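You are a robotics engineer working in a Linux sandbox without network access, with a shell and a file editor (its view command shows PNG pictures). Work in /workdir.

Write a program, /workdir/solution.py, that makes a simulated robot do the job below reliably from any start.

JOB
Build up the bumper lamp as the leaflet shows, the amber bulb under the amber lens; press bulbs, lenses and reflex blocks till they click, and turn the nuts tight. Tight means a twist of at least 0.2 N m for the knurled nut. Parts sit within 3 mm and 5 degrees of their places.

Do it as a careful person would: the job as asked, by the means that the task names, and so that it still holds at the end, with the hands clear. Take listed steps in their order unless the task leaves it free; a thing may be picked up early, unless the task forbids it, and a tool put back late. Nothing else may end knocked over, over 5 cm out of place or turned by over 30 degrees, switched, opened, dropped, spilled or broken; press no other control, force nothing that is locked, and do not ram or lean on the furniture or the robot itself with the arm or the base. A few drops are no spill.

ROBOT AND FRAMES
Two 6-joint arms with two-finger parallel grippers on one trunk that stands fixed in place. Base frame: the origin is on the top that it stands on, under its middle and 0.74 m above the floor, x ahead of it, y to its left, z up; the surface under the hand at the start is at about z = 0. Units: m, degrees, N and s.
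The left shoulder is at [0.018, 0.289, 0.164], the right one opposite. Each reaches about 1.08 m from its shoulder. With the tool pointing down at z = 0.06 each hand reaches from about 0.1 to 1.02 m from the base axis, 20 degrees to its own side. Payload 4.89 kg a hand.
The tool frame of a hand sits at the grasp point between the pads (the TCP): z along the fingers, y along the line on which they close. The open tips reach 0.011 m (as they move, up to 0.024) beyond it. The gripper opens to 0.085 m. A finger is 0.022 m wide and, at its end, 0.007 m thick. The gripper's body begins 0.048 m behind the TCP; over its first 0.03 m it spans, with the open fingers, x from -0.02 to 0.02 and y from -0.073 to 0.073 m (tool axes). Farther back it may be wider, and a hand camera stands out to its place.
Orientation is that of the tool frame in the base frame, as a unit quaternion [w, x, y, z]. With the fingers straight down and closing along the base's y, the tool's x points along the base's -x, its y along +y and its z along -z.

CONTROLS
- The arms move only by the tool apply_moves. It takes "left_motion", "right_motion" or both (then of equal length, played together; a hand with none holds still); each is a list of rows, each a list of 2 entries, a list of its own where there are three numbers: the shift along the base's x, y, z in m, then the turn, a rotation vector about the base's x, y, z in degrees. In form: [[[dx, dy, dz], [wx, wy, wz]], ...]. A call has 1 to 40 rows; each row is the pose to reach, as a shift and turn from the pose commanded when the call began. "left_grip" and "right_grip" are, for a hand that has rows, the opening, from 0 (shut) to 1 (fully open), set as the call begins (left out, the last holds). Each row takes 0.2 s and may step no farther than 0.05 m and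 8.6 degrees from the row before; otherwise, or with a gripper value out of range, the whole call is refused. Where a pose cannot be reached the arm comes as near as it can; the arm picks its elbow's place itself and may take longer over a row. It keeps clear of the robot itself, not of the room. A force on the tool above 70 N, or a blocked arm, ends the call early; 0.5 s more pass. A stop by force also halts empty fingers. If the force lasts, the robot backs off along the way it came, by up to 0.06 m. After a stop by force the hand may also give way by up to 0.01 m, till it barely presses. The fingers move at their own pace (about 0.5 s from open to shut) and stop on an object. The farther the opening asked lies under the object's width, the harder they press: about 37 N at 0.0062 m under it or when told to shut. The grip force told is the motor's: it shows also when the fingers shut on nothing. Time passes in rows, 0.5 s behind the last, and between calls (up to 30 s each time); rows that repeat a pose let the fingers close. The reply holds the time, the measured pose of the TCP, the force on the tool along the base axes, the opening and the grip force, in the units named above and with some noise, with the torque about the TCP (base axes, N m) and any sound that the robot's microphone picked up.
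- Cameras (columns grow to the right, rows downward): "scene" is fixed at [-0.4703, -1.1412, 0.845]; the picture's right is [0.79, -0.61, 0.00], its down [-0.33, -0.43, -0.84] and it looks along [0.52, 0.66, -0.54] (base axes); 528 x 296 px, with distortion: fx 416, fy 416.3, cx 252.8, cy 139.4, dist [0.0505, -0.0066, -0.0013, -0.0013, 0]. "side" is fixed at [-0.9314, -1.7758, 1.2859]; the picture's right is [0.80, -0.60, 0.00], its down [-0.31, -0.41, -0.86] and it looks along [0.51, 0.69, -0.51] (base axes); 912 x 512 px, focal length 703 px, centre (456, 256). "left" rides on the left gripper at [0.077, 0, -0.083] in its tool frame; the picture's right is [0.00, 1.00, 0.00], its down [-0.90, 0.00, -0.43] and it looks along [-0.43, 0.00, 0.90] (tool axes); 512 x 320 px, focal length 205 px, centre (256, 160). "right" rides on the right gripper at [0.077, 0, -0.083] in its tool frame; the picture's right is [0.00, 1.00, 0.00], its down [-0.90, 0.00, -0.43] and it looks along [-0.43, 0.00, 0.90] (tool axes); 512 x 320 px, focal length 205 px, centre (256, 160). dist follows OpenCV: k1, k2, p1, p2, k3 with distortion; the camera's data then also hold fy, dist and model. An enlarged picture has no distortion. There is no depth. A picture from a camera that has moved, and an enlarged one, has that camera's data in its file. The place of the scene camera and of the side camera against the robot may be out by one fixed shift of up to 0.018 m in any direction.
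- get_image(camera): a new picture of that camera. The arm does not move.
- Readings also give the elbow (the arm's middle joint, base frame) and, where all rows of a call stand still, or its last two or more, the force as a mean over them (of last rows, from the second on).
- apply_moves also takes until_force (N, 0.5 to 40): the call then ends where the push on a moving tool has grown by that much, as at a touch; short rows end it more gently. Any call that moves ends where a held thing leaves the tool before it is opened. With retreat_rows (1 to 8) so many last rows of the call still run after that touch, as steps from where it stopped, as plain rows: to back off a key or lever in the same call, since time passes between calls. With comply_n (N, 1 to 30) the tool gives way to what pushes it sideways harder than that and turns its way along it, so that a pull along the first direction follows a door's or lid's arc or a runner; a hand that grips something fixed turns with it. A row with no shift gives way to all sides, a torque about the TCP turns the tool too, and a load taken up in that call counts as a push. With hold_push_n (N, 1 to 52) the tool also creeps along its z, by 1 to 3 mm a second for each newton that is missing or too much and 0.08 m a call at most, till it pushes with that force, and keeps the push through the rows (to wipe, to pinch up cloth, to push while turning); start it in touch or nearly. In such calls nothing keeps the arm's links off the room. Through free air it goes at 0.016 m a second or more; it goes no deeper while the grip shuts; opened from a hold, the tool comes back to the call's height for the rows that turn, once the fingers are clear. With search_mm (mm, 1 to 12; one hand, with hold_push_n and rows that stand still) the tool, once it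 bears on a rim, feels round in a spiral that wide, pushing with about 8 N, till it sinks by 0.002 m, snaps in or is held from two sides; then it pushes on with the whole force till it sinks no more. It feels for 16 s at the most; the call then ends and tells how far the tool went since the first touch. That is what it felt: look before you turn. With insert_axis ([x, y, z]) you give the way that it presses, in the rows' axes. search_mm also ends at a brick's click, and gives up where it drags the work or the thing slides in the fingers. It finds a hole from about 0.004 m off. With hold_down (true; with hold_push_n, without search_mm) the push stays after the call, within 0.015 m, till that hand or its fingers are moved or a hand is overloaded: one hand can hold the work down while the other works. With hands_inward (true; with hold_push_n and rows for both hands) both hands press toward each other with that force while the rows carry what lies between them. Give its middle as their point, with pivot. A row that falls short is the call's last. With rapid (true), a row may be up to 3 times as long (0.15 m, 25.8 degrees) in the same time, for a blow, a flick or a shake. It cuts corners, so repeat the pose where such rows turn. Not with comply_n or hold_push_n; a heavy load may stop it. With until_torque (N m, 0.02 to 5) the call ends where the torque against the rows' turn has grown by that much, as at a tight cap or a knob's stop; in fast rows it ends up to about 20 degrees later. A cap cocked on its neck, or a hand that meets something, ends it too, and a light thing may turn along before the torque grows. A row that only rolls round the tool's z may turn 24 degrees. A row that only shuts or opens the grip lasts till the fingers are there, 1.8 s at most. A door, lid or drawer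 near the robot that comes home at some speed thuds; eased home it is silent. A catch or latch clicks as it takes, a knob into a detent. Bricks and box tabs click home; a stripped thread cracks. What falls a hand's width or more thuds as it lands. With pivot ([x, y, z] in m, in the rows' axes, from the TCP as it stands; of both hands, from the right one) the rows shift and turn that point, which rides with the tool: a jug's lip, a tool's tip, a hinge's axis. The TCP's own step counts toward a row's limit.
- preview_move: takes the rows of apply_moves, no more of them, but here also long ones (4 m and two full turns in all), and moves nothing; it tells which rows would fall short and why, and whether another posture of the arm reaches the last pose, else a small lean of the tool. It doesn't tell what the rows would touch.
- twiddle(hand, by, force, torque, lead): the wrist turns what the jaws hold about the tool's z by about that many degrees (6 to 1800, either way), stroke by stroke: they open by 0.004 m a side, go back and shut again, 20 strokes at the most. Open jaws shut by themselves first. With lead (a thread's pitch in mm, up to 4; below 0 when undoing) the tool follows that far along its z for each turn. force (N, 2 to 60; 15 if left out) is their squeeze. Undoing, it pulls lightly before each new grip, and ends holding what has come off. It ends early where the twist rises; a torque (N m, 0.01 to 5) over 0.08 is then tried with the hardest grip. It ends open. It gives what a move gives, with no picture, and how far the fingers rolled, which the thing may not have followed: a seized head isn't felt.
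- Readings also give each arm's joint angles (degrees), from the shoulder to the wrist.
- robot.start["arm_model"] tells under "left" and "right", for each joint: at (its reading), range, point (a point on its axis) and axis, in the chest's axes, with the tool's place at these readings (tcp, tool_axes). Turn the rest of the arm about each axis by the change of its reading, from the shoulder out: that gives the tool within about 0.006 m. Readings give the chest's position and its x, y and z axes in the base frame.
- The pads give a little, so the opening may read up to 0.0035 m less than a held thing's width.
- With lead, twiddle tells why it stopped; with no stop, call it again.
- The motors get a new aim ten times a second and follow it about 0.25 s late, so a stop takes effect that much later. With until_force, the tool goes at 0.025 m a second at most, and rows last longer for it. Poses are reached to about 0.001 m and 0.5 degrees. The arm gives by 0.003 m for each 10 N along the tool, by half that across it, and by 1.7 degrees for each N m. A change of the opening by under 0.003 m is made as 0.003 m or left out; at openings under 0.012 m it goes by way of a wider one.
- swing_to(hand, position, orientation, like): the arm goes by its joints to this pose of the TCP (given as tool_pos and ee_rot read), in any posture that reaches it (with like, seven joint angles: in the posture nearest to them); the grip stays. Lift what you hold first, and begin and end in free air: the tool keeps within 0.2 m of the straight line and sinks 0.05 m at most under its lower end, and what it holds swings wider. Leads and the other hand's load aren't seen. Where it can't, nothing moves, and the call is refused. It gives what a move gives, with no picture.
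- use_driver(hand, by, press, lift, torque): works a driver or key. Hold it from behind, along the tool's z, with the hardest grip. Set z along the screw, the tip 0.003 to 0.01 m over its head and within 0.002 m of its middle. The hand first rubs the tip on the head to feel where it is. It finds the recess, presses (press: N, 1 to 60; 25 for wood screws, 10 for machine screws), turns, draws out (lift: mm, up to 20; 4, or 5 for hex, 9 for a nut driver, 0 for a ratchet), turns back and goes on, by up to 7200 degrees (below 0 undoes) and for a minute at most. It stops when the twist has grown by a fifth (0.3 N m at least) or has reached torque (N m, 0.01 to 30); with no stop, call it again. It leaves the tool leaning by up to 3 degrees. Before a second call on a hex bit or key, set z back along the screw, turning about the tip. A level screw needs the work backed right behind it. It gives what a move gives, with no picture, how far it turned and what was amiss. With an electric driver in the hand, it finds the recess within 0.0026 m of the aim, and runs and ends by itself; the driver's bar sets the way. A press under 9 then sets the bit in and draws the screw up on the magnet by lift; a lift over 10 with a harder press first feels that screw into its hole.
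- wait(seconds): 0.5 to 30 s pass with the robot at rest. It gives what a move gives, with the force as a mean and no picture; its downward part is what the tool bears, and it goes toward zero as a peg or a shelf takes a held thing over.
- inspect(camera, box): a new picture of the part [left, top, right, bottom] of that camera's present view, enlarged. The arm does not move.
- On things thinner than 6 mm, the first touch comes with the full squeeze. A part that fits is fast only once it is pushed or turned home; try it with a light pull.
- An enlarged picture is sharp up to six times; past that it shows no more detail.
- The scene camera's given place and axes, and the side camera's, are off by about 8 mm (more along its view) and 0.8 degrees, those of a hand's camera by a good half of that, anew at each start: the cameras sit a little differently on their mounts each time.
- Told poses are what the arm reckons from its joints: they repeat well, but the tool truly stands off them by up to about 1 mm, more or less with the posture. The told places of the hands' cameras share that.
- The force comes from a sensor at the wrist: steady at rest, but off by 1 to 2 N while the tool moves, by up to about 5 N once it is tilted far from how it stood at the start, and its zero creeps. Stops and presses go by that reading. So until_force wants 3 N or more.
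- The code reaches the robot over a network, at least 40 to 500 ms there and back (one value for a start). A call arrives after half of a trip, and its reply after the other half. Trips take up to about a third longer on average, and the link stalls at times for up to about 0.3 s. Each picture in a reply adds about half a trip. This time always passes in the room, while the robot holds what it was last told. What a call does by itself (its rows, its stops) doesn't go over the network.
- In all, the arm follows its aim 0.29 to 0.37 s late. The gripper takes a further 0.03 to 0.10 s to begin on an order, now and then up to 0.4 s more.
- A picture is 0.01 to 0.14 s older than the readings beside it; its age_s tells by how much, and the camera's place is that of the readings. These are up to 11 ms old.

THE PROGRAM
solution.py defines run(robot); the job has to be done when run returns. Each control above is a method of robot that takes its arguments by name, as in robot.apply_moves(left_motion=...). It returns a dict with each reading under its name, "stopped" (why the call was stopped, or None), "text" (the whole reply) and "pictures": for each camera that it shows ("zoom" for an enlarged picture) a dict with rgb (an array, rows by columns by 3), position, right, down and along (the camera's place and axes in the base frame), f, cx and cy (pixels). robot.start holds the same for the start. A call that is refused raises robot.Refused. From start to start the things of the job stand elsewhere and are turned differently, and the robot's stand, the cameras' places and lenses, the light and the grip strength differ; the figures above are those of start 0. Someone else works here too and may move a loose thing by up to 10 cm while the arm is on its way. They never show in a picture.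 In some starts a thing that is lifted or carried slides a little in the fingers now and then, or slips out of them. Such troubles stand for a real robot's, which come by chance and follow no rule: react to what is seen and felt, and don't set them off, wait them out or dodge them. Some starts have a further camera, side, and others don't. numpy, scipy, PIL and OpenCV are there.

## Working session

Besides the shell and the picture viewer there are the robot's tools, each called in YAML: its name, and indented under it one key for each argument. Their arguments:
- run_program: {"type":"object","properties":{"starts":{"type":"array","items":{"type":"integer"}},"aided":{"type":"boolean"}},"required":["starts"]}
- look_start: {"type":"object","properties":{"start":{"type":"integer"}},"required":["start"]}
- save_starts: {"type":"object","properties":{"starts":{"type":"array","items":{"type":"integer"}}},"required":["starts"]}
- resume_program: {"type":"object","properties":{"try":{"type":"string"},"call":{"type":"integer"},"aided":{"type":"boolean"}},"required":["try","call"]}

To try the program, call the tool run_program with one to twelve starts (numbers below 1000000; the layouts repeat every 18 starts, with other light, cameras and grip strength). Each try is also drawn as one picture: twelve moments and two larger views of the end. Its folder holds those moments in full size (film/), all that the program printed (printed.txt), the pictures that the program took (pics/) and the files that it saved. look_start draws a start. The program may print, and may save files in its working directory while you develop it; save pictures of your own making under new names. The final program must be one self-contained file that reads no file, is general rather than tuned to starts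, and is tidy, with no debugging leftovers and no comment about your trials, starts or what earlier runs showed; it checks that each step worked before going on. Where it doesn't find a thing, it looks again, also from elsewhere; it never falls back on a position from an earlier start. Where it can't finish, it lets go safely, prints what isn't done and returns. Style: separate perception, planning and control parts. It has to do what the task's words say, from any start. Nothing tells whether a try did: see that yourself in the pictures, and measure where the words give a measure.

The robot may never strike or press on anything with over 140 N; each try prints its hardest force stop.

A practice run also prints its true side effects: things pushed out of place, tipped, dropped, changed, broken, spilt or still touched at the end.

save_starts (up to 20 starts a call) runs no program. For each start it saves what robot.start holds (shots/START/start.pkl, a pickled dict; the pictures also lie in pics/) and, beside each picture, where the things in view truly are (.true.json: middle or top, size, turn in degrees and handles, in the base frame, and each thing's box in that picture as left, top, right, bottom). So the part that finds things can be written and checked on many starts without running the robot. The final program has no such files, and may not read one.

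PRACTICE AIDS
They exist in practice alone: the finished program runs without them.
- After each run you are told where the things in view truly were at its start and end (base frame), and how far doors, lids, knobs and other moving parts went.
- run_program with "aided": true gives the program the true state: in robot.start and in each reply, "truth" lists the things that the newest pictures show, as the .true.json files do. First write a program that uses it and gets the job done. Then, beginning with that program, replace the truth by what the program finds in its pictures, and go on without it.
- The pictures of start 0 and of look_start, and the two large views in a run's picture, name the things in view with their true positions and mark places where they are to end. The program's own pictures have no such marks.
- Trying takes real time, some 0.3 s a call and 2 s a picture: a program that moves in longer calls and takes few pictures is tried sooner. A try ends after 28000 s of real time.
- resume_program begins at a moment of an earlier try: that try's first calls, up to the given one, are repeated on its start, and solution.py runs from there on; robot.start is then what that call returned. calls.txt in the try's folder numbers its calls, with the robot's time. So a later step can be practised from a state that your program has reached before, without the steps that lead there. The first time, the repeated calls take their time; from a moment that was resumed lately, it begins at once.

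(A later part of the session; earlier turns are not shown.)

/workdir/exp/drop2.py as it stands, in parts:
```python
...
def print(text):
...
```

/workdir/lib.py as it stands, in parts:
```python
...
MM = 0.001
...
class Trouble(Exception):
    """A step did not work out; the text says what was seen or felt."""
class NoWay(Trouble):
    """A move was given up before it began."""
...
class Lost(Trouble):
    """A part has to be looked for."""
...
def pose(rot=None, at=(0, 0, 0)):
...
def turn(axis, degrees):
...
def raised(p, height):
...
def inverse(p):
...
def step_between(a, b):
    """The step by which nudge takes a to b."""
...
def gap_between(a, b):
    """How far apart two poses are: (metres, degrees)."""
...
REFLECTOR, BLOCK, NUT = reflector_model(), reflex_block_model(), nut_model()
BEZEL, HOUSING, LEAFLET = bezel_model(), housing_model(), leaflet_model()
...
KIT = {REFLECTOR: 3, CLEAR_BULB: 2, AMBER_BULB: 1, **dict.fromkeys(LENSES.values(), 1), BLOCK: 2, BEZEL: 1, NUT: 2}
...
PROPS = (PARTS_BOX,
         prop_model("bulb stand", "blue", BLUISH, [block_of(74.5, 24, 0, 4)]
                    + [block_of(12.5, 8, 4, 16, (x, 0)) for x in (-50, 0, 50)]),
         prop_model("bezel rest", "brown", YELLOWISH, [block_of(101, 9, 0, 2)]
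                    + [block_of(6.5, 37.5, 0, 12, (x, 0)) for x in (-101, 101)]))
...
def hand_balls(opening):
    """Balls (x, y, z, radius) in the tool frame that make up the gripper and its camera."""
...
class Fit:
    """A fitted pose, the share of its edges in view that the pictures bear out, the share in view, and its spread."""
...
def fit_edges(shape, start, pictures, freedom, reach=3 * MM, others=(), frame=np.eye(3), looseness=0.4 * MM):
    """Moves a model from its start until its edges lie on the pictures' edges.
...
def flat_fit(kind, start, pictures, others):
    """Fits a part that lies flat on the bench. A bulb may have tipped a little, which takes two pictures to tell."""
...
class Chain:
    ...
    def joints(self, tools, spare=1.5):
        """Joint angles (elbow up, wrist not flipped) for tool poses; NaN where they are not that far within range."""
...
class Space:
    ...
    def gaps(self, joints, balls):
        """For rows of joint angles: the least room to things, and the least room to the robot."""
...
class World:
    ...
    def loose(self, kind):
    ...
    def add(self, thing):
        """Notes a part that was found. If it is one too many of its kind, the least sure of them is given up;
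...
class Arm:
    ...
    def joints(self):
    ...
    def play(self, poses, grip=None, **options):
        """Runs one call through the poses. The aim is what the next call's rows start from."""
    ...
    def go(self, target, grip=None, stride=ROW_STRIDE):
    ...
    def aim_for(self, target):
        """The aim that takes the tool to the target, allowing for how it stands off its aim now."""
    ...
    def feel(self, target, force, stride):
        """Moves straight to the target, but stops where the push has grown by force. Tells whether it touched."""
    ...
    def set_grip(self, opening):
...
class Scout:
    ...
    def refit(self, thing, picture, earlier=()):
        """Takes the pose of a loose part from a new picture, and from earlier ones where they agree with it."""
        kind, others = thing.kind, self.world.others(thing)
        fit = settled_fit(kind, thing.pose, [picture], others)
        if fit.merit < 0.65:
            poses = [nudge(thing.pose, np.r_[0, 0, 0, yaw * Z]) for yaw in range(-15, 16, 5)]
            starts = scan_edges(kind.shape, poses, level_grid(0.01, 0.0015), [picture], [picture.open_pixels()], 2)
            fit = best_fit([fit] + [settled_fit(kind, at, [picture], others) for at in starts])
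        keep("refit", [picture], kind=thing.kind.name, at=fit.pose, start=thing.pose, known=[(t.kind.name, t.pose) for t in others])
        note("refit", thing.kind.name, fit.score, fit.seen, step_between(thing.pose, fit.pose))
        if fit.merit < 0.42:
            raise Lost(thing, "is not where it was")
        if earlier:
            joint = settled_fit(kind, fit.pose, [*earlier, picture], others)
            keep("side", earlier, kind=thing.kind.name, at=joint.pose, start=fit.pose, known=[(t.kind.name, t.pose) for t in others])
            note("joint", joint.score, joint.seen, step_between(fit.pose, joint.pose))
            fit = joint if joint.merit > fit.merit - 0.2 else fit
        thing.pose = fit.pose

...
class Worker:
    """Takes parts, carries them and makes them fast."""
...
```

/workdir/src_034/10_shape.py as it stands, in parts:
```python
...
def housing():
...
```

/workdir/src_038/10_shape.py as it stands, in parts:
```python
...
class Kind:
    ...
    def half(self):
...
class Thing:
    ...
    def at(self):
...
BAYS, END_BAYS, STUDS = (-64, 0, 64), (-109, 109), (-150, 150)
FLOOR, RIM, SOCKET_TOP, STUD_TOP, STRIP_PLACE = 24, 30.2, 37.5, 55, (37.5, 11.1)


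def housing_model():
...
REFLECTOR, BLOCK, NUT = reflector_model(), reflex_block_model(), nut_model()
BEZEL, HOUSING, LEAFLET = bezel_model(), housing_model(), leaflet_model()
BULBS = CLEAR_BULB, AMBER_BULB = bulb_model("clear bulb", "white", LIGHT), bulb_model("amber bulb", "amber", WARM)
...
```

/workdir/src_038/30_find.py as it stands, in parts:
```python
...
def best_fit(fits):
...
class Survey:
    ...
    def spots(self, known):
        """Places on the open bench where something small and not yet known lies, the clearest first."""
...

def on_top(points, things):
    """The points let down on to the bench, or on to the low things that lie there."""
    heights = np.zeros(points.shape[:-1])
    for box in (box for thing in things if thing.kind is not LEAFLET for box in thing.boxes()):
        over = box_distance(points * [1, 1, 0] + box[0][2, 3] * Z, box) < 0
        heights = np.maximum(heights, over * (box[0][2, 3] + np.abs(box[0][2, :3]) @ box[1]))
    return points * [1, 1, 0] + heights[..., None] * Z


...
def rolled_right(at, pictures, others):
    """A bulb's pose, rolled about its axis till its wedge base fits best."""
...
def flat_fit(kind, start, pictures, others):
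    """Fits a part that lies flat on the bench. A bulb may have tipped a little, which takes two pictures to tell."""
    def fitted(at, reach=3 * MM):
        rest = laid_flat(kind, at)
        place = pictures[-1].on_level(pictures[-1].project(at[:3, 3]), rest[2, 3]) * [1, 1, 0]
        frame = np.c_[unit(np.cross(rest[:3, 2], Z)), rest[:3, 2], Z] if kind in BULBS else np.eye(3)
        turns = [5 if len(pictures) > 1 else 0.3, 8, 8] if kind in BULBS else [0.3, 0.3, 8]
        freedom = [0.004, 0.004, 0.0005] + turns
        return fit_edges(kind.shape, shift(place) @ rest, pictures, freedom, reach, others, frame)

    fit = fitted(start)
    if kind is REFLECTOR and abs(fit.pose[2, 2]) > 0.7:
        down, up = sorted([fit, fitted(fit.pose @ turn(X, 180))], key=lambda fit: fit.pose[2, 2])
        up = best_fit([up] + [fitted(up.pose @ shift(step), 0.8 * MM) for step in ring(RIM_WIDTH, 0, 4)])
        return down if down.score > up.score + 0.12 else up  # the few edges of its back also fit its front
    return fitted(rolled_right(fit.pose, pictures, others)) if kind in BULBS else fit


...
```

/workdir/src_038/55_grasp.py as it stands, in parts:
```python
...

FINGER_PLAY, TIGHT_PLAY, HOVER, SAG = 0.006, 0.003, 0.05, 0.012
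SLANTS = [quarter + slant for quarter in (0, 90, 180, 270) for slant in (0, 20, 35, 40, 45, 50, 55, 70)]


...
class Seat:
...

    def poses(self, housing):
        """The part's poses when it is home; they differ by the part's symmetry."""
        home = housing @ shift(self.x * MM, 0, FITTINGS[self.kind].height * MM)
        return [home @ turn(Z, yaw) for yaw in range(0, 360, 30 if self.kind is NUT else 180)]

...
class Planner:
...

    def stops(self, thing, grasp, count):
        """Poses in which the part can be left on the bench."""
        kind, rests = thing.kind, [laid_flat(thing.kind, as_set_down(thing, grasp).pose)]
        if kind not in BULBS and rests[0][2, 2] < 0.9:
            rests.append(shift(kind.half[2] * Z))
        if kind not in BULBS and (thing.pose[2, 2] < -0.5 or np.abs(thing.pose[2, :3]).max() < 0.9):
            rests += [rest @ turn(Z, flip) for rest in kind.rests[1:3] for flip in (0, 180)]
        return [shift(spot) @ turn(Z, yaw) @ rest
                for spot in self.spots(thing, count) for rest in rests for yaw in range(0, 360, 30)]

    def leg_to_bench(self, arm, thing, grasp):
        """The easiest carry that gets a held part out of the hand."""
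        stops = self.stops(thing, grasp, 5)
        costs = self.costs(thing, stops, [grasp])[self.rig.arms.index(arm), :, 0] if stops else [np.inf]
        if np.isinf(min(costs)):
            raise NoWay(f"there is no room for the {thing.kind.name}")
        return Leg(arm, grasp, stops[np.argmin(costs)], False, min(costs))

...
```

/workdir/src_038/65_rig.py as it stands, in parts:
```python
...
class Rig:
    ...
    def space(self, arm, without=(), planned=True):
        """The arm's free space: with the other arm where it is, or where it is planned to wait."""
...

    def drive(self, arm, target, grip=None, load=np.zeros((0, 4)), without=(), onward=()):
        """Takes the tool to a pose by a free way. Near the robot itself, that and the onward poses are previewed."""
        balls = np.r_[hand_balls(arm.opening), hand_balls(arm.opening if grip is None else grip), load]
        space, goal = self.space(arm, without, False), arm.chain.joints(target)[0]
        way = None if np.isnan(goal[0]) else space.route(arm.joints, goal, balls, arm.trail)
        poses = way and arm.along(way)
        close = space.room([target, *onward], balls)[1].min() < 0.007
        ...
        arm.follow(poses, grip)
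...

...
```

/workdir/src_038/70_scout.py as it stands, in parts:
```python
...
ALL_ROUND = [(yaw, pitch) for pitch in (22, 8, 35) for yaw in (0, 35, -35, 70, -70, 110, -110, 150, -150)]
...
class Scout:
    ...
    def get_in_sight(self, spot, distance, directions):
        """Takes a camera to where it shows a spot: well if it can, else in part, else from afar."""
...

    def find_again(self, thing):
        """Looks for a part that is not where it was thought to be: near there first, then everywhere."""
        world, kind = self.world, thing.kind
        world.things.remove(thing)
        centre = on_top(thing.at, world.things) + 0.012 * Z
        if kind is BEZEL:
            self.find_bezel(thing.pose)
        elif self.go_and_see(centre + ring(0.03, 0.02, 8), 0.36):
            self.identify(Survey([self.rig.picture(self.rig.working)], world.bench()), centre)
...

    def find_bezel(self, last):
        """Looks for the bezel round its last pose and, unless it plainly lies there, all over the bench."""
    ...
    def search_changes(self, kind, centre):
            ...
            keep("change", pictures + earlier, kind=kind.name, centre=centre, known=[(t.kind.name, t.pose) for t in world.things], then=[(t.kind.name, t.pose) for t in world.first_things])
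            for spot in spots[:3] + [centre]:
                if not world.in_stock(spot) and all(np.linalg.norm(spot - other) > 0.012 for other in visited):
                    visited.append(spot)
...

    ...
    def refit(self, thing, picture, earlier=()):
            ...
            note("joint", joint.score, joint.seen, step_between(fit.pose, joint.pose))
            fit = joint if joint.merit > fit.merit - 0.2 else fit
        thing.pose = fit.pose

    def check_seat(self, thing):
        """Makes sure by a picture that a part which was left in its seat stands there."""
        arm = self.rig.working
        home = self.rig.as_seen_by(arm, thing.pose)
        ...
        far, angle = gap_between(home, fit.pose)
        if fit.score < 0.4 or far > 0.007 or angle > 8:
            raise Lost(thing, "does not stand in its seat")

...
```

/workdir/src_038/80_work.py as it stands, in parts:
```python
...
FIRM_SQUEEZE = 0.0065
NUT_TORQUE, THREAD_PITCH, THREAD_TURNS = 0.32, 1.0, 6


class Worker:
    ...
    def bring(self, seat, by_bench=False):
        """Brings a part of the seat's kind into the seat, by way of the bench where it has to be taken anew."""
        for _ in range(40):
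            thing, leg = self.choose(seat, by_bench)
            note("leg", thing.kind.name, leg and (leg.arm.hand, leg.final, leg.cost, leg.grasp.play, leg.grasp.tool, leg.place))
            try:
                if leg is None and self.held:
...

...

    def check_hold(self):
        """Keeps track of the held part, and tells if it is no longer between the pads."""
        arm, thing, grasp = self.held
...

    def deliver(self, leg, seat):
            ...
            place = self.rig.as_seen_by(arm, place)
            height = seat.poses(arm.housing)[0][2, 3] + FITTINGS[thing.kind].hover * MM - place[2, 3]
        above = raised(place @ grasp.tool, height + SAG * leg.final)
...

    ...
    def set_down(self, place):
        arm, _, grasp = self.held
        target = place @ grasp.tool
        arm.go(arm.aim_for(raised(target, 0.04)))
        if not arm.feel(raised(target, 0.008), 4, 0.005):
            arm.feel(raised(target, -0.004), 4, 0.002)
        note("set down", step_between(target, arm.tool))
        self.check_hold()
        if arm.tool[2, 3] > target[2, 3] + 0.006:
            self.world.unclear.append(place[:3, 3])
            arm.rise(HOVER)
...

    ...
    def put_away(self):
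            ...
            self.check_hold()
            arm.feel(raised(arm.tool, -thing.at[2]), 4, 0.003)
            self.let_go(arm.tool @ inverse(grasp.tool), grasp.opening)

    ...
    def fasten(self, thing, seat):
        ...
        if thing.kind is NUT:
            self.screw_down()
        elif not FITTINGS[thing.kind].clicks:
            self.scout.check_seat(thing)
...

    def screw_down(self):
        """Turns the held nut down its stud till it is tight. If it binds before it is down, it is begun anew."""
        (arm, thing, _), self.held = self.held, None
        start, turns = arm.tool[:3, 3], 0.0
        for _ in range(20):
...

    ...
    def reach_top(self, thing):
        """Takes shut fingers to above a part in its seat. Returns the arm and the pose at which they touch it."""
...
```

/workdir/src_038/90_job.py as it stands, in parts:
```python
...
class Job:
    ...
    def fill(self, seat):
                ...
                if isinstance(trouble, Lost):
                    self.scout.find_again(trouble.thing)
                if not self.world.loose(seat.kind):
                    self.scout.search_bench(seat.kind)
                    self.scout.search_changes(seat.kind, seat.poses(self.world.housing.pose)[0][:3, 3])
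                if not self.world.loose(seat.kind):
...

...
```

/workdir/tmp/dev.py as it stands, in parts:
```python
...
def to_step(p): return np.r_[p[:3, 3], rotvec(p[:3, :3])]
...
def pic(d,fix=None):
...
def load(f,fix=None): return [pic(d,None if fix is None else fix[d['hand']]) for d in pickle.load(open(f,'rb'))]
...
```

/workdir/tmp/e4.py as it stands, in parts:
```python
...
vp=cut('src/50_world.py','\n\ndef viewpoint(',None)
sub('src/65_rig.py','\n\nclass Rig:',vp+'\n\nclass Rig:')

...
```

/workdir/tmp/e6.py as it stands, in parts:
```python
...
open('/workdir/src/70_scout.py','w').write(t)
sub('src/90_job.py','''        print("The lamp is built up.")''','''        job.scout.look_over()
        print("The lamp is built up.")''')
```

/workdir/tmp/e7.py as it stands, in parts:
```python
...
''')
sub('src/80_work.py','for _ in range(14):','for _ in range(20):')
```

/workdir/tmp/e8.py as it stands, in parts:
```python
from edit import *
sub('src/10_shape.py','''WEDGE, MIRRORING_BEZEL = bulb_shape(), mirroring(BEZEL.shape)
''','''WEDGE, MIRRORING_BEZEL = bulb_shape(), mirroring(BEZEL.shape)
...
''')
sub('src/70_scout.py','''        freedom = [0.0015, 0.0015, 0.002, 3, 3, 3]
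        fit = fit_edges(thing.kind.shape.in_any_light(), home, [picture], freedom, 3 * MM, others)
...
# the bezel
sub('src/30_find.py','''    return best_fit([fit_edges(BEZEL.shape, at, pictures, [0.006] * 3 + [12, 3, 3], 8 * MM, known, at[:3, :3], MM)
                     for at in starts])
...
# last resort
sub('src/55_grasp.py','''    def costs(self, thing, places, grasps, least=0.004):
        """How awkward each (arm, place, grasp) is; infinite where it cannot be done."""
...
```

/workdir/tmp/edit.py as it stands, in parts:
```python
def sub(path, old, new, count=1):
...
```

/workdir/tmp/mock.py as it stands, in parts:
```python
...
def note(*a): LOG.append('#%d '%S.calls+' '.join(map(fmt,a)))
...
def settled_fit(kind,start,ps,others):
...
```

```bash
cd /workdir && cat tmp/edit.py && cat > tmp/e60.py <<'E'
from edit import *
# the other face of a lens or block
sub('src/30_find.py','''    return fitted(rolled_right(fit.pose, pictures, others)) if kind in BULBS else fit
''','''    if kind.pattern and fit.merit < 0.8:  # lenses and reflex blocks are nearly square from one side
        other = best_fit([fitted(fit.pose @ turn(Y, quarter)) for quarter in (90, -90)])
        return other if other.merit > fit.merit + 0.15 else fit
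    return fitted(rolled_right(fit.pose, pictures, others)) if kind in BULBS else fit
''')
sub('src/30_find.py','''def on_top(points, things):''','''def on_top(points, things, margin=0.0):''')
sub('src/30_find.py','''+ box[0][2, 3] * Z, box) < 0
''','''+ box[0][2, 3] * Z, box) < margin
''')
sub('src/70_scout.py','''            fit = joint if joint.merit > fit.merit - 0.2 else fit
        thing.pose = fit.pose
''','''            fit = joint if joint.merit > fit.merit - 0.2 else fit
        turned, thing.pose = gap_between(thing.pose, fit.pose)[1], fit.pose
        if kind.pattern and turned > 45:
            thing.top_known = False
            raise Trouble(f"the {kind.name} lies otherwise than it seemed")
''')
sub('src/70_scout.py','''    def find_again(self, thing):
        """Looks for a part that is not where it was thought to be: near there first, then everywhere."""
        world, kind = self.world, thing.kind
        world.things.remove(thing)
        centre = on_top(thing.at, world.things) + 0.012 * Z
        if kind is BEZEL:
            self.find_bezel(thing.pose)
''','''    def find_again(self, thing, seat):
        """Looks for a part that is not where it was thought to be: near there first, then everywhere."""
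        world, kind = self.world, thing.kind
        world.things.remove(thing)
        centre = on_top(thing.at, world.things, 0.005) + 0.012 * Z
        on_stud = Thing(NUT, raised(seat.poses(world.housing.pose)[0], THREAD_TURNS * THREAD_PITCH * MM))
        if kind is BEZEL:
            self.find_bezel(thing.pose)
        elif kind is NUT and self.get_in_sight(on_stud.at, 0.25, ALL_ROUND) and self.is_seated(on_stud):
            world.add(on_stud)
''')
sub('src/70_scout.py','''            for spot in spots[:3] + [centre]:
''','''            for spot in sorted(spots, key=lambda spot: np.linalg.norm(spot - centre))[:1] + spots[:3] + [centre]:
''')
sub('src/70_scout.py','''    def check_seat(self, thing):
        """Makes sure by a picture that a part which was left in its seat stands there."""
''','''    def is_seated(self, thing):
        """Tells by a picture whether a part stands in its seat."""
''')
sub('src/70_scout.py','''        if fit.score < 0.4 or far > 0.007 or angle > 8:
            raise Lost''','''        return fit.score > 0.4 and far < 0.007 and angle < 8

    def check_seat(self, thing):
        if not self.is_seated(thing):
            raise Lost''')
sub('src/80_work.py','''NUT_TORQUE, THREAD_PITCH, THREAD_TURNS = 0.32, 1.0, 6
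''','''NUT_TORQUE = 0.32
''')
sub('src/10_shape.py','''FLOOR, RIM, SOCKET_TOP, STUD_TOP, STRIP_PLACE = 24, 30.2, 37.5, 55, (37.5, 11.1)
''','''FLOOR, RIM, SOCKET_TOP, STUD_TOP, STRIP_PLACE = 24, 30.2, 37.5, 55, (37.5, 11.1)
THREAD_PITCH, THREAD_TURNS = 1.0, 6
''')
sub('src/80_work.py','''        """Brings a part of the seat's kind into the seat, by way of the bench where it has to be taken anew."""
''','''        """Brings a part of the seat's kind into the seat, by way of the bench where it has to be taken anew."""
        for nut in self.world.loose(NUT):
            if not self.held and np.linalg.norm(nut.at - seat.place(self.world.housing.pose)) < 0.01:
                return self.reach_round(nut)
''')
sub('src/80_work.py','''    def check_hold(self):
''','''    def reach_round(self, nut):
        """Puts the open fingers round a nut that already sits on its stud."""
        arm, tool = self.reach_top(nut)
        arm.set_grip(2 * (NUT.half[0] + FINGER_PLAY))
        arm.feel(raised(tool, -0.011), 6, 0.005)
        return nut

    def check_hold(self):
''')
sub('src/80_work.py','''            self.screw_down()
''','''            self.screw_down(thing)
''')
sub('src/80_work.py','''    def screw_down(self):
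        """Turns the held nut down its stud till it is tight. If it binds before it is down, it is begun anew."""
        (arm, thing, _), self.held = self.held, None
''','''    def screw_down(self, thing):
        """Turns the nut between the fingers down its stud till it is tight. If it binds early, it is begun anew."""
        arm, self.held = self.rig.working, None
''')
sub('src/80_work.py','''        arm, _, grasp = self.held
        target = place @ grasp.tool
        arm.go(arm.aim_for(raised(target, 0.04)))
        if not arm.feel(raised(target, 0.008), 4, 0.005):
            arm.feel(raised(target, -0.004), 4, 0.002)
        note("set down", step_between(target, arm.tool))
        self.check_hold()
        if arm.tool[2, 3] > target[2, 3] + 0.006:
''','''        """Lowers the held part till it touches the bench, or till the hand itself all but does."""
        arm, thing, grasp = self.held
        above = raised(place @ grasp.tool, HOVER)
        depth = min(HOVER + 0.004, self.rig.room_below(arm, above, thing))
        if depth < HOVER - LAST_GAP:
            raise NoWay(f"the hand has no room at the bench as it now holds the {thing.kind.name}")
        arm.go(arm.aim_for(raised(above, -0.01)))
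        if not arm.feel(raised(above, 0.012 - depth), 4, 0.005):
            arm.feel(raised(above, -depth), 4, 0.002)
        note("set down", step_between(place @ grasp.tool, arm.tool), depth - HOVER)
        self.check_hold()
        if above[2, 3] - arm.tool[2, 3] < min(depth, HOVER) - 0.006:
''')
sub('src/80_work.py','''            arm.feel(raised(arm.tool, -thing.at[2]), 4, 0.003)
''','''            arm.feel(raised(arm.tool, -self.rig.room_below(arm, arm.tool, thing)), 4, 0.003)
''')
sub('src/65_rig.py','''    def drive(self, arm,''','''    def room_below(self, arm, tool, held):
        """How far the hand can go straight down from a pose."""
        stride = 0.0005
        way = arm.chain.joints([raised(tool, -depth) for depth in np.arange(0, tool[2, 3] + stride, stride)])
        free = self.space(arm, [held]).gaps(way, hand_balls(arm.opening))[0] > 0.001
        return stride * np.argmin(np.r_[free, False])

    def drive(self, arm,''')
sub('src/55_grasp.py','''FINGER_PLAY, TIGHT_PLAY, HOVER, SAG = 0.006, 0.003, 0.05, 0.012
''','''FINGER_PLAY, TIGHT_PLAY, HOVER, SAG = 0.006, 0.003, 0.05, 0.012
LAST_GAP = 0.008  # so far above the bench a part may be let go where the hand can get no lower
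''')
sub('src/55_grasp.py','''    def poses(self, housing):
        """The part's poses when it is home; they differ by the part's symmetry."""
''','''    def place(self, housing):
        return self.poses(housing)[0][:3, 3]

    def poses(self, housing):
        """The part's poses when it is home; they differ by the part's symmetry."""
''')
sub('src/55_grasp.py','''    def stops(self, thing, grasp, count):
''','''    def stops(self, thing, grasp, count, any_face=False):
''')
sub('src/55_grasp.py','''        if kind not in BULBS and (thing.pose[2, 2] < -0.5 or np.abs(thing.pose[2, :3]).max() < 0.9):
''','''        if kind not in BULBS and (any_face or thing.pose[2, 2] < -0.5 or np.abs(thing.pose[2, :3]).max() < 0.9):
''')
sub('src/55_grasp.py','''        stops = self.stops(thing, grasp, 5)
        costs = self.costs(thing, stops, [grasp])[self.rig.arms.index(arm), :, 0] if stops else [np.inf]
''','''        stops = self.stops(thing, grasp, 5, any_face=True)
        lifted = [raised(stop, LAST_GAP / 2) for stop in stops]
        costs = self.costs(thing, lifted, [grasp])[self.rig.arms.index(arm), :, 0] if stops else [np.inf]
''')
sub('src/90_job.py','''self.scout.find_again(trouble.thing)''','''self.scout.find_again(trouble.thing, seat)''')
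sub('src/90_job.py','''seat.poses(self.world.housing.pose)[0][:3, 3])''','''seat.place(self.world.housing.pose))''')
sub('src/80_work.py','''seat.poses(arm.housing)[0][2, 3]''','''seat.place(arm.housing)[2]''')
E
cd tmp && python3 e60.py && cd .. && python3 build.py lib && python3 tmp/lint.py | grep -v "undefined .* top"; cat tmp/mock.py | head -120
```

```text
def sub(path, old, new, count=1):
    path='/workdir/'+path
    t=open(path).read()
    assert old in t, (path, old[:80])
    open(path,'w').write(t.replace(old,new,count))
def between(path, start, end, new):
    path='/workdir/'+path
    t=open(path).read(); a=t.index(start); b=t.index(end,a) if end else len(t)
    open(path,'w').write(t[:a]+new+t[b:])
2624 lines
"""Dry runs of planning and control with made-up perception. usage: mock.py libfile first last"""
import sys,pickle,time,traceback,importlib.util,os
os.environ['OMP_NUM_THREADS']=os.environ['OPENBLAS_NUM_THREADS']='1'
spec=importlib.util.spec_from_file_location('lib',sys.argv[1]); lib=importlib.util.module_from_spec(spec); sys.modules['lib']=lib; spec.loader.exec_module(lib)
from lib import *
def to_step(p): return np.r_[p[:3, 3], rotvec(p[:3, :3])]
lib.to_step=to_step; Arm.force=0
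cv2.setNumThreads(1)
L=pickle.load(open('/workdir/tmp/layouts.pkl','rb'))
K={k.name:k for k in list(KIT)+[BEZEL,HOUSING,LEAFLET]+list(PROPS)}
LOG=[]; EVENTS=[]
def fmt(x):
    if isinstance(x,np.ndarray):
        if x.shape==(4,4): x=to_step(x)
        if x.shape==(6,): x=x*[1e3,1e3,1e3,1,1,1]
        return '['+' '.join('%.4g'%v for v in x.ravel().round(4))+']'
    if isinstance(x,(tuple,list)): return '('+' '.join(map(fmt,x))+')'
    return '%.4g'%x if isinstance(x,float) else str(x)
def note(*a): LOG.append('#%d '%S.calls+' '.join(map(fmt,a)))
def event(*a): note('EVENT',*a); EVENTS.append(fmt(a))
lib.note=note; lib.keep=lambda *a,**k:None; lib.print=lambda *a:note('PRINT',*a)
def noisy(p,s=0.0005,a=0.4): return nudge(p,np.r_[rng.normal(0,s,2),rng.normal(0,s/2),rng.normal(0,a/3,2),rng.normal(0,a)])
def pen(t,others):
    sk=t.skin(); return min([1]+[box_distance(sk,b).min() for o in others for b in o.boxes()]+[min(box_distance(o.skin(),b).min() for b in t.boxes()) for o in others if o.kind in KIT])
class Sim:
    class Refused(Exception): pass
    def __init__(self,seed):
        s=L[sorted(L)[seed%len(L)]]; self.calls=0; self.time=0
        self.things=[Thing(K[t['kind']],t['pose'].copy()) for t in s['things']]; self.H=self.things[0].pose
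        for t in self.things:
            if t.kind in LENSES.values() and rng.random()<.5: t.pose=t.pose@turn(Y,180)
        self.chain={h:Chain(s['start']['arm_model'][h],s['start']['chest position']) for h in HANDS}
        self.cmd={'left':tool_at([.548,.121,.294]+rng.normal(0,.02,3)),'right':tool_at([.594,-.541,.365]+rng.normal(0,.02,3))}
        self.tool=dict(self.cmd); self.q={h:self.chain[h].joints(self.cmd[h],0)[0] for h in HANDS}
        self.open={h:.085 for h in HANDS}; self.held={h:None for h in HANDS}; self.clicked=set(); self.turns={}
        self.slip=rng.choice([0,0.015,0.03]); self.move_at=rng.integers(60,400) if rng.random()<.6 else -1
        for t in self.things:
            if t.kind in KIT and t.kind is not BEZEL and rng.random()<.15: self.displace(t)
        self.start={**self.reply(),**s['start']}
        for h in HANDS: self.start['pictures'][h]['rgb']=np.full((4,4,3),255 if os.environ.get('BLIND')==h else 100)
    def free(self,t,gap=0.001):
        c=t.at; return (pen(t,[o for o in self.things if o is not t and np.linalg.norm(o.at-c)<.4])>gap and box_distance(c,(self.H@shift(0,-.075,0),np.array([.75,.35,.2])))<0
            and c[0]<self.H[0,3]+.32 and min(np.linalg.norm(c[:2]-k.base[:2]) for k in self.chain.values())>.115 and np.linalg.norm(c[:2])>.09)
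    def displace(self,t):
        old=t.pose
        for _ in range(30):
            t.pose=nudge(old,np.r_[rng.uniform(-.07,.07,2),0,0,0,rng.uniform(-30,30)])
            if self.free(t,.015): return True
        t.pose=old
    def land(self,t):
        if t.kind is BEZEL: rests=[shift(0,0,t.kind.half[2])@turn(Z,np.degrees(np.arctan2(t.pose[1,0],t.pose[0,0])))]
        else: rests=t.kind.rests+[r@turn(X,180) for r in t.kind.rests if t.kind not in BULBS]
        at=t.at*[1,1,0]
        for k in range(3000):
            t.pose=shift(at+np.r_[rng.normal(0,.02+k*.0005,2),0])@turn(Z,rng.uniform(-1,1)*(20 if t.kind is BEZEL else 180))@rests[rng.integers(len(rests))]
            if self.free(t): return
    def reply(self,**more):
        r=dict(stopped=None,text='',**{}); r.update(more)
        for h in HANDS:
            x,y,z,w=Rotation.from_matrix(self.tool[h][:3,:3]).as_quat()
            r.update({h+'_ee_rot':[w,x,y,z],h+'_tool_pos':self.tool[h][:3,3].round(4),h+'_joint angles':np.insert(self.q[h],2,0).round(1),h+'_opening':self.open[h],h+'_force':[0,0,0],h+'_finger_force':39 if self.held[h] else 0})
        return r
    def home(self,t):
        loc=carry(inverse(self.H),t.at)
        xs=BAYS if t.kind is REFLECTOR or t.kind in BULBS or t.kind in LENSES.values() else END_BAYS if t.kind is BLOCK else STUDS if t.kind is NUT else (0,)
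        for x in xs:
            if np.hypot(loc[0]-x*MM,loc[1])<.003 and (abs(t.pose[2,2]) if t.kind is NUT else t.pose[2,2])>.99: return min(Seat(t.kind,x).poses(self.H),key=lambda p:gap_between(p,t.pose)[1])
    def grip(self,h,o):
        if self.held[h]:
            t,_,w=self.held[h]
            if o>w:
                self.held[h]=None; home=self.home(t)
                if home is not None and t.at[2]-home[2,3]<.009: t.pose=home; t.fitted=True
                elif t.skin()[:,2].min()<.004: t.pose=shift(t.at*[1,1,0])@laid_flat(t.kind,t.pose)
                else: event('let go in the air',t.kind.name,t.pose); self.land(t)
            else: return
        elif o<self.open[h]:
            for t in self.things:
                if t.kind not in KIT or t.fitted or np.linalg.norm(t.at-self.tool[h][:3,3])>.2: continue
                tip=fingertip(min(self.open[h],.05)); g=np.stack(np.meshgrid(np.linspace(-.011,.011,7),np.arange(-self.open[h]/2,self.open[h]/2,.0005),np.linspace(tip-.03,tip-.001,9)),-1).reshape(-1,3)
                m=np.min([box_distance(carry(self.tool[h],g),b) for b in t.boxes()],axis=0)<0
                if m.sum()>5:
                    lo,hi=g[m,1].min(),g[m,1].max(); w=hi-lo
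                    if t.kind is NUT and w>.024 and w<.04: w=.0255
                    if t.kind in BULBS and w>.018 and w<.03: w=.02
                    if w>o:
                        self.held[h]=t,shift(0,-(lo+hi)/2,0)@inverse(self.tool[h])@t.pose,w; self.open[h]=w-.001; return
        self.open[h]=o
    def apply_moves(self,**k):
        self.calls+=1
        if self.calls>2500: raise RuntimeError('too many calls')
        if self.calls==self.move_at:
            c=[t for t in self.things if t.kind in KIT and t.kind is not BEZEL and not t.fitted and all(not v or v[0] is not t for v in self.held.values()) and all(np.linalg.norm(t.at-p[:3,3])>.15 for p in self.tool.values())]
            if c: t=c[rng.integers(len(c))]; self.displace(t); note('MOVED',t.kind.name,t.pose)
        h='left' if 'left_motion' in k else 'right'; rows=k[h+'_motion']; base=last=self.cmd[h]
        ps=[nudge(base,np.r_[a,b]) for a,b in rows]
        if not 1<=len(ps)<=40: event('refused rows'); raise self.Refused('rows')
        for p in ps:
            f,a=gap_between(last,p); last=p
            if f>.05 or a>8.6: event('refused step',f,a); raise self.Refused('step')
        if h+'_grip' in k: self.grip(h,k[h+'_grip']*.085)
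        self.time+=1+.2*len(ps); more={}; hit=False
        for i,p in enumerate(ps):
            q=self.chain[h].joints(p,0)[0]
            if np.isnan(q[0]): event('out of reach',h,p); self.cmd[h]=ps[-1]; return self.reply()
            if np.abs(q-self.q[h]).max()>60: event('joint jump',h,q,self.q[h])
            self.cmd[h]=p; self.tool[h]=noisy(p,.0002,.15); self.q[h]=q
            t=self.held[h] and self.held[h][0]
            if t: t.pose=self.tool[h]@self.held[h][1]
            tip=carry(p,[0,0,fingertip(self.open[h])])
            if 'until_force' in k:
                stop=False
                if t: home=self.home(t); stop=t.skin()[:,2].min()<.0005 or (home is not None and t.at[2]<home[2,3]+(.007 if t.kind is NUT else .001))
                elif self.open[h]<.002:
                    for o in self.things:
                        if o.fitted and FITTINGS[o.kind].clicks and np.linalg.norm((o.at-tip)[:2])<.004 and tip[2]<o.at[2]+o.kind.half[2]:
                            stop=True
                            if k['until_force']>20 and id(o) not in self.clicked: self.clicked.add(id(o)); more['heard']='snap'
                if stop: more['stopped']='the force on the tool changed'; break
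            elif t and len(ps)>1 and t.at[2]>.05 and rng.random()<self.slip*(3 if i==0 else 0)+self.slip/8:
```

```bash
cd /workdir && cat > tmp/e61.py <<'E'
from edit import *
sub('src/80_work.py','''        for nut in self.world.loose(NUT):
            if not self.held and np.linalg.norm(nut.at - seat.place(self.world.housing.pose)) < 0.01:
''','''        for nut in self.world.loose(NUT) if seat.kind is NUT and not self.held else []:
            if np.linalg.norm(nut.at - seat.place(self.world.housing.pose)) < 0.01:
''')
E
cd tmp && python3 e61.py && cd .. && python3 build.py lib && sed -n 120,220p tmp/mock.py; cat > tmp/t57.py <<'E'
import os
os.environ['OMP_NUM_THREADS']=os.environ['OPENBLAS_NUM_THREADS']='1'
from dev import *
K={k.name:k for k in list(KIT)+[BEZEL,HOUSING,LEAFLET]+list(PROPS)}
n=0
for f in sorted(glob.glob('/workdir/runs/03[1-8]_*/kept.pkl')):
    try: ds=pickle.load(open(f,'rb'))
    except Exception: continue
    for d in ds:
        if d['name']!='refit' or not K[d['kind']].pattern or 'known' not in d: continue
        p=pic(d); known=[Thing(K[a],b) for a,b in d['known']]
        fit=settled_fit(K[d['kind']],d['start'],[p],known); n+=1
        if gap_between(fit.pose,d['start'])[1]>45: print(f.split('/')[3],d['call'],d['kind'],'%.2f'%fit.merit,to_step(d['start'])*U,flush=True)
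print(n)
E
cd tmp; timeout 560 python3 t57.py
```

```text
            elif t and len(ps)>1 and t.at[2]>.05 and rng.random()<self.slip*(3 if i==0 else 0)+self.slip/8:
                self.held[h]=None; self.open[h]-=.005; self.land(t); note('SLIP',t.kind.name,t.pose); self.cmd[h]=self.tool[h]
                more['stopped']='the held thing left the tool; the commanded pose is now the measured one'; break
            if not hit and p[2,3]<.35:
                b=hand_balls(self.open[h]); c=carry(p,b[:,:3]); sk=t.skin()[::5] if t and self.home(t) is None else None
                for o in self.things:
                    if o is t or np.linalg.norm(o.at-p[:3,3])>.45 or (self.open[h]<.002 and o.fitted and np.linalg.norm((o.at-tip)[:2])<.004): continue
                    d=min((box_distance(c,x)-b[:,3]).min() for x in o.boxes()); e=min(box_distance(sk,x).min() for x in o.boxes()) if sk is not None else 1
                    if min(d,e)<-.0025: hit=True; event('collision',h,'hand' if d<e else t.kind.name,o.kind.name,min(d,e),'until_force' in k); break
        return self.reply(**more)
    def preview_move(self,**k): self.calls+=1; return dict(text='fall short' if rng.random()<.2 else 'in reach')
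    def twiddle(self,hand,by,**k):
        self.calls+=1
        if self.held[hand]: self.grip(hand,.034); self.turns[hand]=0
        self.turns[hand]+=1; done=self.turns[hand]>2
        return self.reply(**{'fingers rolled':350 if done else 900,'stopped':'torque asked for' if done else None})
def picture(self,arm,around=None):
    S.calls+=1; S.time+=.5
    v=View(arm.tool@CAMERA_MOUNT,arm.focal,arm.tool,arm.opening,self.rods(arm,arm.joints,self.other(arm).joints)); v.hand,v.told=arm.hand,v.pose; v.open_pixels=lambda *a:None
    return v
lib.Rig.picture=picture
def seen(t,p):
    sk=t.skin()[::7]; return p.shows(sk,[o for o in S.things if o is not t and np.linalg.norm(o.at-t.at)<.4]).mean()
def nearest(at,kinds,reach):
    c=[t for t in S.things if t.kind in kinds and not t.fitted and np.linalg.norm(t.at-at)<reach]
    return min(c,key=lambda t:np.linalg.norm(t.at-at),default=None)
def alike(t,start):
    flips=[np.eye(4),turn(Z,180)]+([turn(Y,180),turn(X,180)] if t.kind.pattern or t.kind is NUT else [])
    if t.kind is NUT: return pose(start[:3,:3],t.at)
    return min((t.pose@f for f in flips),key=lambda p:gap_between(p,start)[1])
def unknown(known): return [t for t in S.things if t.kind in KIT and t.kind is not BEZEL and not t.fitted and all(np.linalg.norm(t.at-k.at)>.01 for k in known if k.kind in KIT and k.kind is not BEZEL)]
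class MSurvey:
    def __init__(self,pictures,bench): self.pictures=pictures
    def find(self,kind,known,freedom=None): return Fit(noisy(next(t for t in S.things if t.kind is kind).pose,.001,.2),.8,1)
    def spots(self,known): return [t.at*[1,1,0]+.012*Z for t in unknown(known) if any(seen(t,p)>.6 for p in self.pictures)]
    def new_spots(self,kind,known,*a): return self.spots(known)
lib.Survey=MSurvey
lib.camera_fix=lambda ps,h:(np.eye(4),noisy(S.H,.0004,.08),6); lib.strip_colours=lambda *a:['white','red','amber']
def recognise(p,spot,kinds,known,bench):
    t=min((t for t in unknown(known) if t.kind in kinds and np.linalg.norm(t.at-spot)<.045),key=lambda t:np.linalg.norm(t.at-spot),default=None)
    if not t: return None
    s=seen(t,p); at=t.pose@(turn(Y,180) if t.kind.pattern and rng.random()<.5 else np.eye(4))
    if (t.kind.pattern or t.kind is NUT) and at[2,2]<-.9: at=at@turn(Y,180)
    return Find(Thing(t.kind,noisy(at,.001,1),likeness=.85*np.sqrt(s)),s)
lib.recognise=recognise; lib.cross_checked=lambda g,*a:likeliest(g)
lib.recognise_fallen=lambda ps,spot,kind,known,bench:max(filter(None,[recognise(p,spot,[kind],known,bench) for p in ps]),key=lambda f:f.likeness,default=None)
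lib.fallen_bezel=lambda ps,last,known:Fit(noisy(next(t for t in S.things if t.kind is BEZEL).pose),.8,1)
def settled_fit(kind,start,ps,others):
    t=nearest(start[:3,3],[kind],.012)
    return Fit(noisy(alike(t,start)),.85,1 if kind is BEZEL else seen(t,ps[-1])) if t else Fit(start,.1,1)
lib.settled_fit=settled_fit; lib.scan_edges=lambda shape,poses,*a,**k:poses[:1]
lib.held_fit=lambda kind,exp,p:Fit(noisy(alike(S.held[p.hand][0],exp),.0002,.1),.8,1)
lib.fit_edges=lambda shape,start,*a:Fit(start,.8 if any(t.fitted and np.linalg.norm(t.at-start[:3,3])<.004 for t in S.things) else .1,1)
lib.ripple=lambda p,th,end:.02*(nearest(th.at,[th.kind],.02).pose[:3,2]@th.pose[:3,2]*end>0)
os.makedirs('/workdir/tmp/mock',exist_ok=True)
for seed in range(int(sys.argv[2]),int(sys.argv[3])+1):
    rng=np.random.default_rng(seed); LOG.clear(); EVENTS.clear(); S=Sim(seed); t0=time.process_time()
    try: lib.run(S)
    except Exception: event('CRASH',traceback.format_exc()[-700:])
    done=sum(t.fitted for t in S.things); open('/workdir/tmp/mock/%d.txt'%seed,'w').write('\n'.join(LOG)+'\n')
    print(seed,'layout',sorted(L)[seed%len(L)],'OK' if done==14 else 'FAIL %d'%done,'calls',S.calls,'cpu %.0f'%(time.process_time()-t0),'slips',sum('SLIP' in l for l in LOG),'noway',sum('no way' in l for l in LOG),[l for l in LOG if 'Stopped' in l or 'clearing' in l],*EVENTS[:4],flush=True)
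037_start605 689 reflex block 0.87 [390.17 -84.53  11.31 111.32 -28.3  111.17]
038_start607 584 reflex block 0.66 [440.   220.    11.   -69.28  69.28  69.28]
038_start607 601 reflex block 0.97 [ 192.4   139.06   12.89 -160.     82.44   -0.05]
038_start607 613 reflex block 0.96 [ 190.86  140.62   13.02 -160.18   82.01    0.07]
038_start607 625 reflex block 0.97 [ 188.88  142.28   13.01 -160.42   81.56    0.04]
038_start607 637 reflex block 0.97 [ 187.39  144.08   12.98 -160.2    81.99    0.03]
038_start607 649 reflex block 0.97 [ 185.22  146.65   13.03 -159.91   82.53    0.08]
038_start607 661 reflex block 0.97 [ 183.37  148.54   13.1  -159.72   82.86    0.13]
038_start607 673 reflex block 0.97 [ 181.18  150.23   13.07 -160.12   82.09    0.14]
038_start607 685 reflex block 0.97 [ 179.52  151.98   13.02 -160.11   82.15    0.07]
038_start607 697 reflex block 0.97 [ 178.16  154.17   13.03 -159.98   82.38    0.08]
038_start607 709 reflex block 0.98 [ 175.98  155.63   13.01 -160.08   82.2     0.07]
038_start609 666 reflex block 0.85 [222.66  59.82  12.65   0.2   -0.33  65.8 ]
038_start609 670 reflex block 0.97 [ 222.25   58.7    13.45   97.18 -151.12    0.32]
743
```

```bash
cd /workdir && cat > tmp/e62.py <<'E'
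from edit import *
sub('src/30_find.py','''    if kind.pattern and fit.merit < 0.8:  # lenses and reflex blocks are nearly square from one side
        other = best_fit([fitted(fit.pose @ turn(Y, quarter)) for quarter in (90, -90)])
        return other if other.merit > fit.merit + 0.15 else fit
''','')
sub('src/70_scout.py','''        turned, thing.pose = gap_between(thing.pose, fit.pose)[1], fit.pose
        if kind.pattern and turned > 45:
            thing.top_known = False
            raise Trouble(f"the {kind.name} lies otherwise than it seemed")
''','''        thing.pose = fit.pose
''')
sub('src/70_scout.py','''        if fit.merit < 0.42:
            raise Lost(thing, "is not where it was")
''','''        if kind.pattern and fit.merit < 0.8:  # lenses and reflex blocks are nearly square from one side
            other = best_fit([flat_fit(kind, fit.pose @ turn(Y, side), [picture], others) for side in (90, -90)])
            if other.merit > max(0.7, fit.merit + 0.15):
                thing.pose, thing.top_known = other.pose, False
                raise Trouble(f"the {kind.name} lies otherwise than it seemed")
        if fit.merit < 0.42:
            raise Lost(thing, "is not where it was")
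''')
sub('tmp/mock.py','''lib.settled_fit=settled_fit;''','''lib.flat_fit=lambda kind,start,*a:Fit(start,.3,1); lib.settled_fit=settled_fit;''')
E
cd tmp && python3 e62.py && cd .. && python3 build.py lib && cat > tmp/t57.py <<'E'
import os
os.environ['OMP_NUM_THREADS']=os.environ['OPENBLAS_NUM_THREADS']='1'
from dev import *
K={k.name:k for k in list(KIT)+[BEZEL,HOUSING,LEAFLET]+list(PROPS)}
n=0
for f in sorted(glob.glob('/workdir/runs/03[1-8]_*/kept.pkl')):
    try: ds=pickle.load(open(f,'rb'))
    except Exception: continue
    for d in ds:
        if d['name']!='refit' or not K[d['kind']].pattern or 'known' not in d: continue
        p=pic(d); known=[Thing(K[a],b) for a,b in d['known']]; k=K[d['kind']]
        fit=fit_edges(k.shape,d['at'],[p],[.0003]*3+[.3]*3,1*MM,known); n+=1
        if fit.merit<0.8:
            o=best_fit([flat_fit(k,fit.pose@turn(Y,s),[p],known) for s in (90,-90)])
            if o.merit>fit.merit+0.05: print(f.split('/')[3],d['call'],d['kind'],'%.2f %.2f'%(fit.merit,o.merit),to_step(d['start'])*U,flush=True)
print(n)
E
cp lib.py tmp/lib_m.py; cd tmp; (timeout 570 python3 mock.py lib_m.py 0 5 > mock_a.txt 2>&1 &) ; timeout 560 python3 t57.py; cat mock_a.txt
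```

```text
037_start605 680 reflex block 0.61 0.67 [ 388.77  -82.65   11.37 -111.59   27.87  111.59]
037_start605 689 reflex block 0.65 0.87 [390.17 -84.53  11.31 111.32 -28.3  111.17]
037_start605 704 reflex block 0.57 0.66 [389.2  -83.6   11.27 111.53 -27.96 111.44]
038_start607 599 reflex block 0.66 0.74 [193.94 140.01  13.27   0.49  -0.22 125.53]
038_start607 601 reflex block 0.48 0.97 [ 192.4   139.06   12.89 -160.     82.44   -0.05]
038_start607 611 reflex block 0.66 0.73 [191.91 140.2   12.75  -0.5    0.26 125.55]
038_start607 613 reflex block 0.48 0.96 [ 190.86  140.62   13.02 -160.18   82.01    0.07]
038_start607 623 reflex block 0.66 0.73 [190.27 141.97  12.75  -0.49   0.25 125.85]
038_start607 625 reflex block 0.48 0.97 [ 188.88  142.28   13.01 -160.42   81.56    0.04]
038_start607 635 reflex block 0.65 0.73 [188.56 143.66  12.74  -0.5    0.25 125.59]
038_start607 637 reflex block 0.63 0.97 [ 187.39  144.08   12.98 -160.2    81.99    0.03]
038_start607 647 reflex block 0.65 0.71 [186.35 146.55  12.74  -0.43   0.19 125.29]
038_start607 649 reflex block 0.48 0.97 [ 185.22  146.65   13.03 -159.91   82.53    0.08]
038_start607 659 reflex block 0.66 0.73 [184.43 148.49  12.74  -0.41   0.21 125.05]
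038_start607 661 reflex block 0.63 0.97 [ 183.37  148.54   13.1  -159.72   82.86    0.13]
038_start607 671 reflex block 0.66 0.72 [182.79 150.09  12.75  -0.52   0.26 125.5 ]
038_start607 673 reflex block 0.63 0.97 [ 181.18  150.23   13.07 -160.12   82.09    0.14]
038_start607 683 reflex block 0.66 0.73 [180.81 151.79  12.74  -0.5    0.24 125.45]
038_start607 685 reflex block 0.63 0.97 [ 179.52  151.98   13.02 -160.11   82.15    0.07]
038_start607 695 reflex block 0.66 0.72 [179.09 153.68  12.73  -0.44   0.2  125.35]
038_start607 697 reflex block 0.48 0.97 [ 178.16  154.17   13.03 -159.98   82.38    0.08]
038_start607 707 reflex block 0.66 0.73 [177.59 155.54  12.76  -0.48   0.24 125.4 ]
038_start607 709 reflex block 0.48 0.98 [ 175.98  155.63   13.01 -160.08   82.2     0.07]
038_start609 666 reflex block 0.70 0.85 [222.66  59.82  12.65   0.2   -0.33  65.8 ]
038_start609 670 reflex block 0.64 0.97 [ 222.25   58.7    13.45   97.18 -151.12    0.32]
038_start609 680 reflex block 0.77 0.87 [222.7   60.36  11.01 -50.82  79.52  50.45]
038_start609 695 reflex block 0.72 0.79 [165.5   -9.6   11.02 -47.04  81.32  46.85]
743
```

```bash
cd /workdir && sleep 120; cat tmp/mock_a.txt; grep -h "set down" tmp/mock/[0-5].txt | awk '{print $NF}' | sort -n | uniq -c | sort -k2 -n | tail -20
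cat > exp/drop3.py <<'E'
import random
RNG=random.Random(); DROPS={}
_deliver=Worker.deliver
def _deliver2(self,leg,seat):
    arm,thing,grasp=self.held
    key=seat and (seat.kind.name,seat.x)
    if not(seat and leg.final and DROPS.get(key,0)<1 and thing.kind in (NUT,BLOCK)): return _deliver(self,leg,seat)
    DROPS[key]=DROPS.get(key,0)+1
    def follow(poses,grip=None):
        del arm.follow
        k=len(poses) if thing.kind is NUT and RNG.random()<.8 else max(0,len(poses)-RNG.randint(0,4))
        if k: arm.follow(poses[:k],grip)
        note('DROP',thing.kind.name,k,len(poses),arm.tool@inverse(grasp.tool))
        arm.play(poses[k:k+1] or [arm.aim],min(0.085,grasp.width+0.008))
        raise Trouble('let go on purpose')
    arm.follow=follow
    try: return _deliver(self,leg,seat)
    finally: arm.__dict__.pop('follow',None)
Worker.deliver=_deliver2
_print=print
def print(text):
    if 'on purpose' not in text and 'slipped out' not in text: _print(text)
E
python3 build.py exp/common.py exp/drop3.py
```

```text
0 layout 0 OK calls 578 cpu 88 slips 4 noway 0 []
1 layout 1 OK calls 460 cpu 50 slips 0 noway 0 []
      1 -0.1208]
      1 -0.1197]
      1 -0.0802]
      1 -0.0719]
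      1 -0.0673]
      1 -0.0596]
      1 -0.0516]
      1 -0.0318]
      1 -0.0149]
      1 0.0005
      1 0.0015
      2 0.002
     10 0.004
      1 0.0204]
      1 0.0364]
      1 0.0679]
      1 0.074]
      1 0.1004]
      1 0.152]
      1 0.1917]
```

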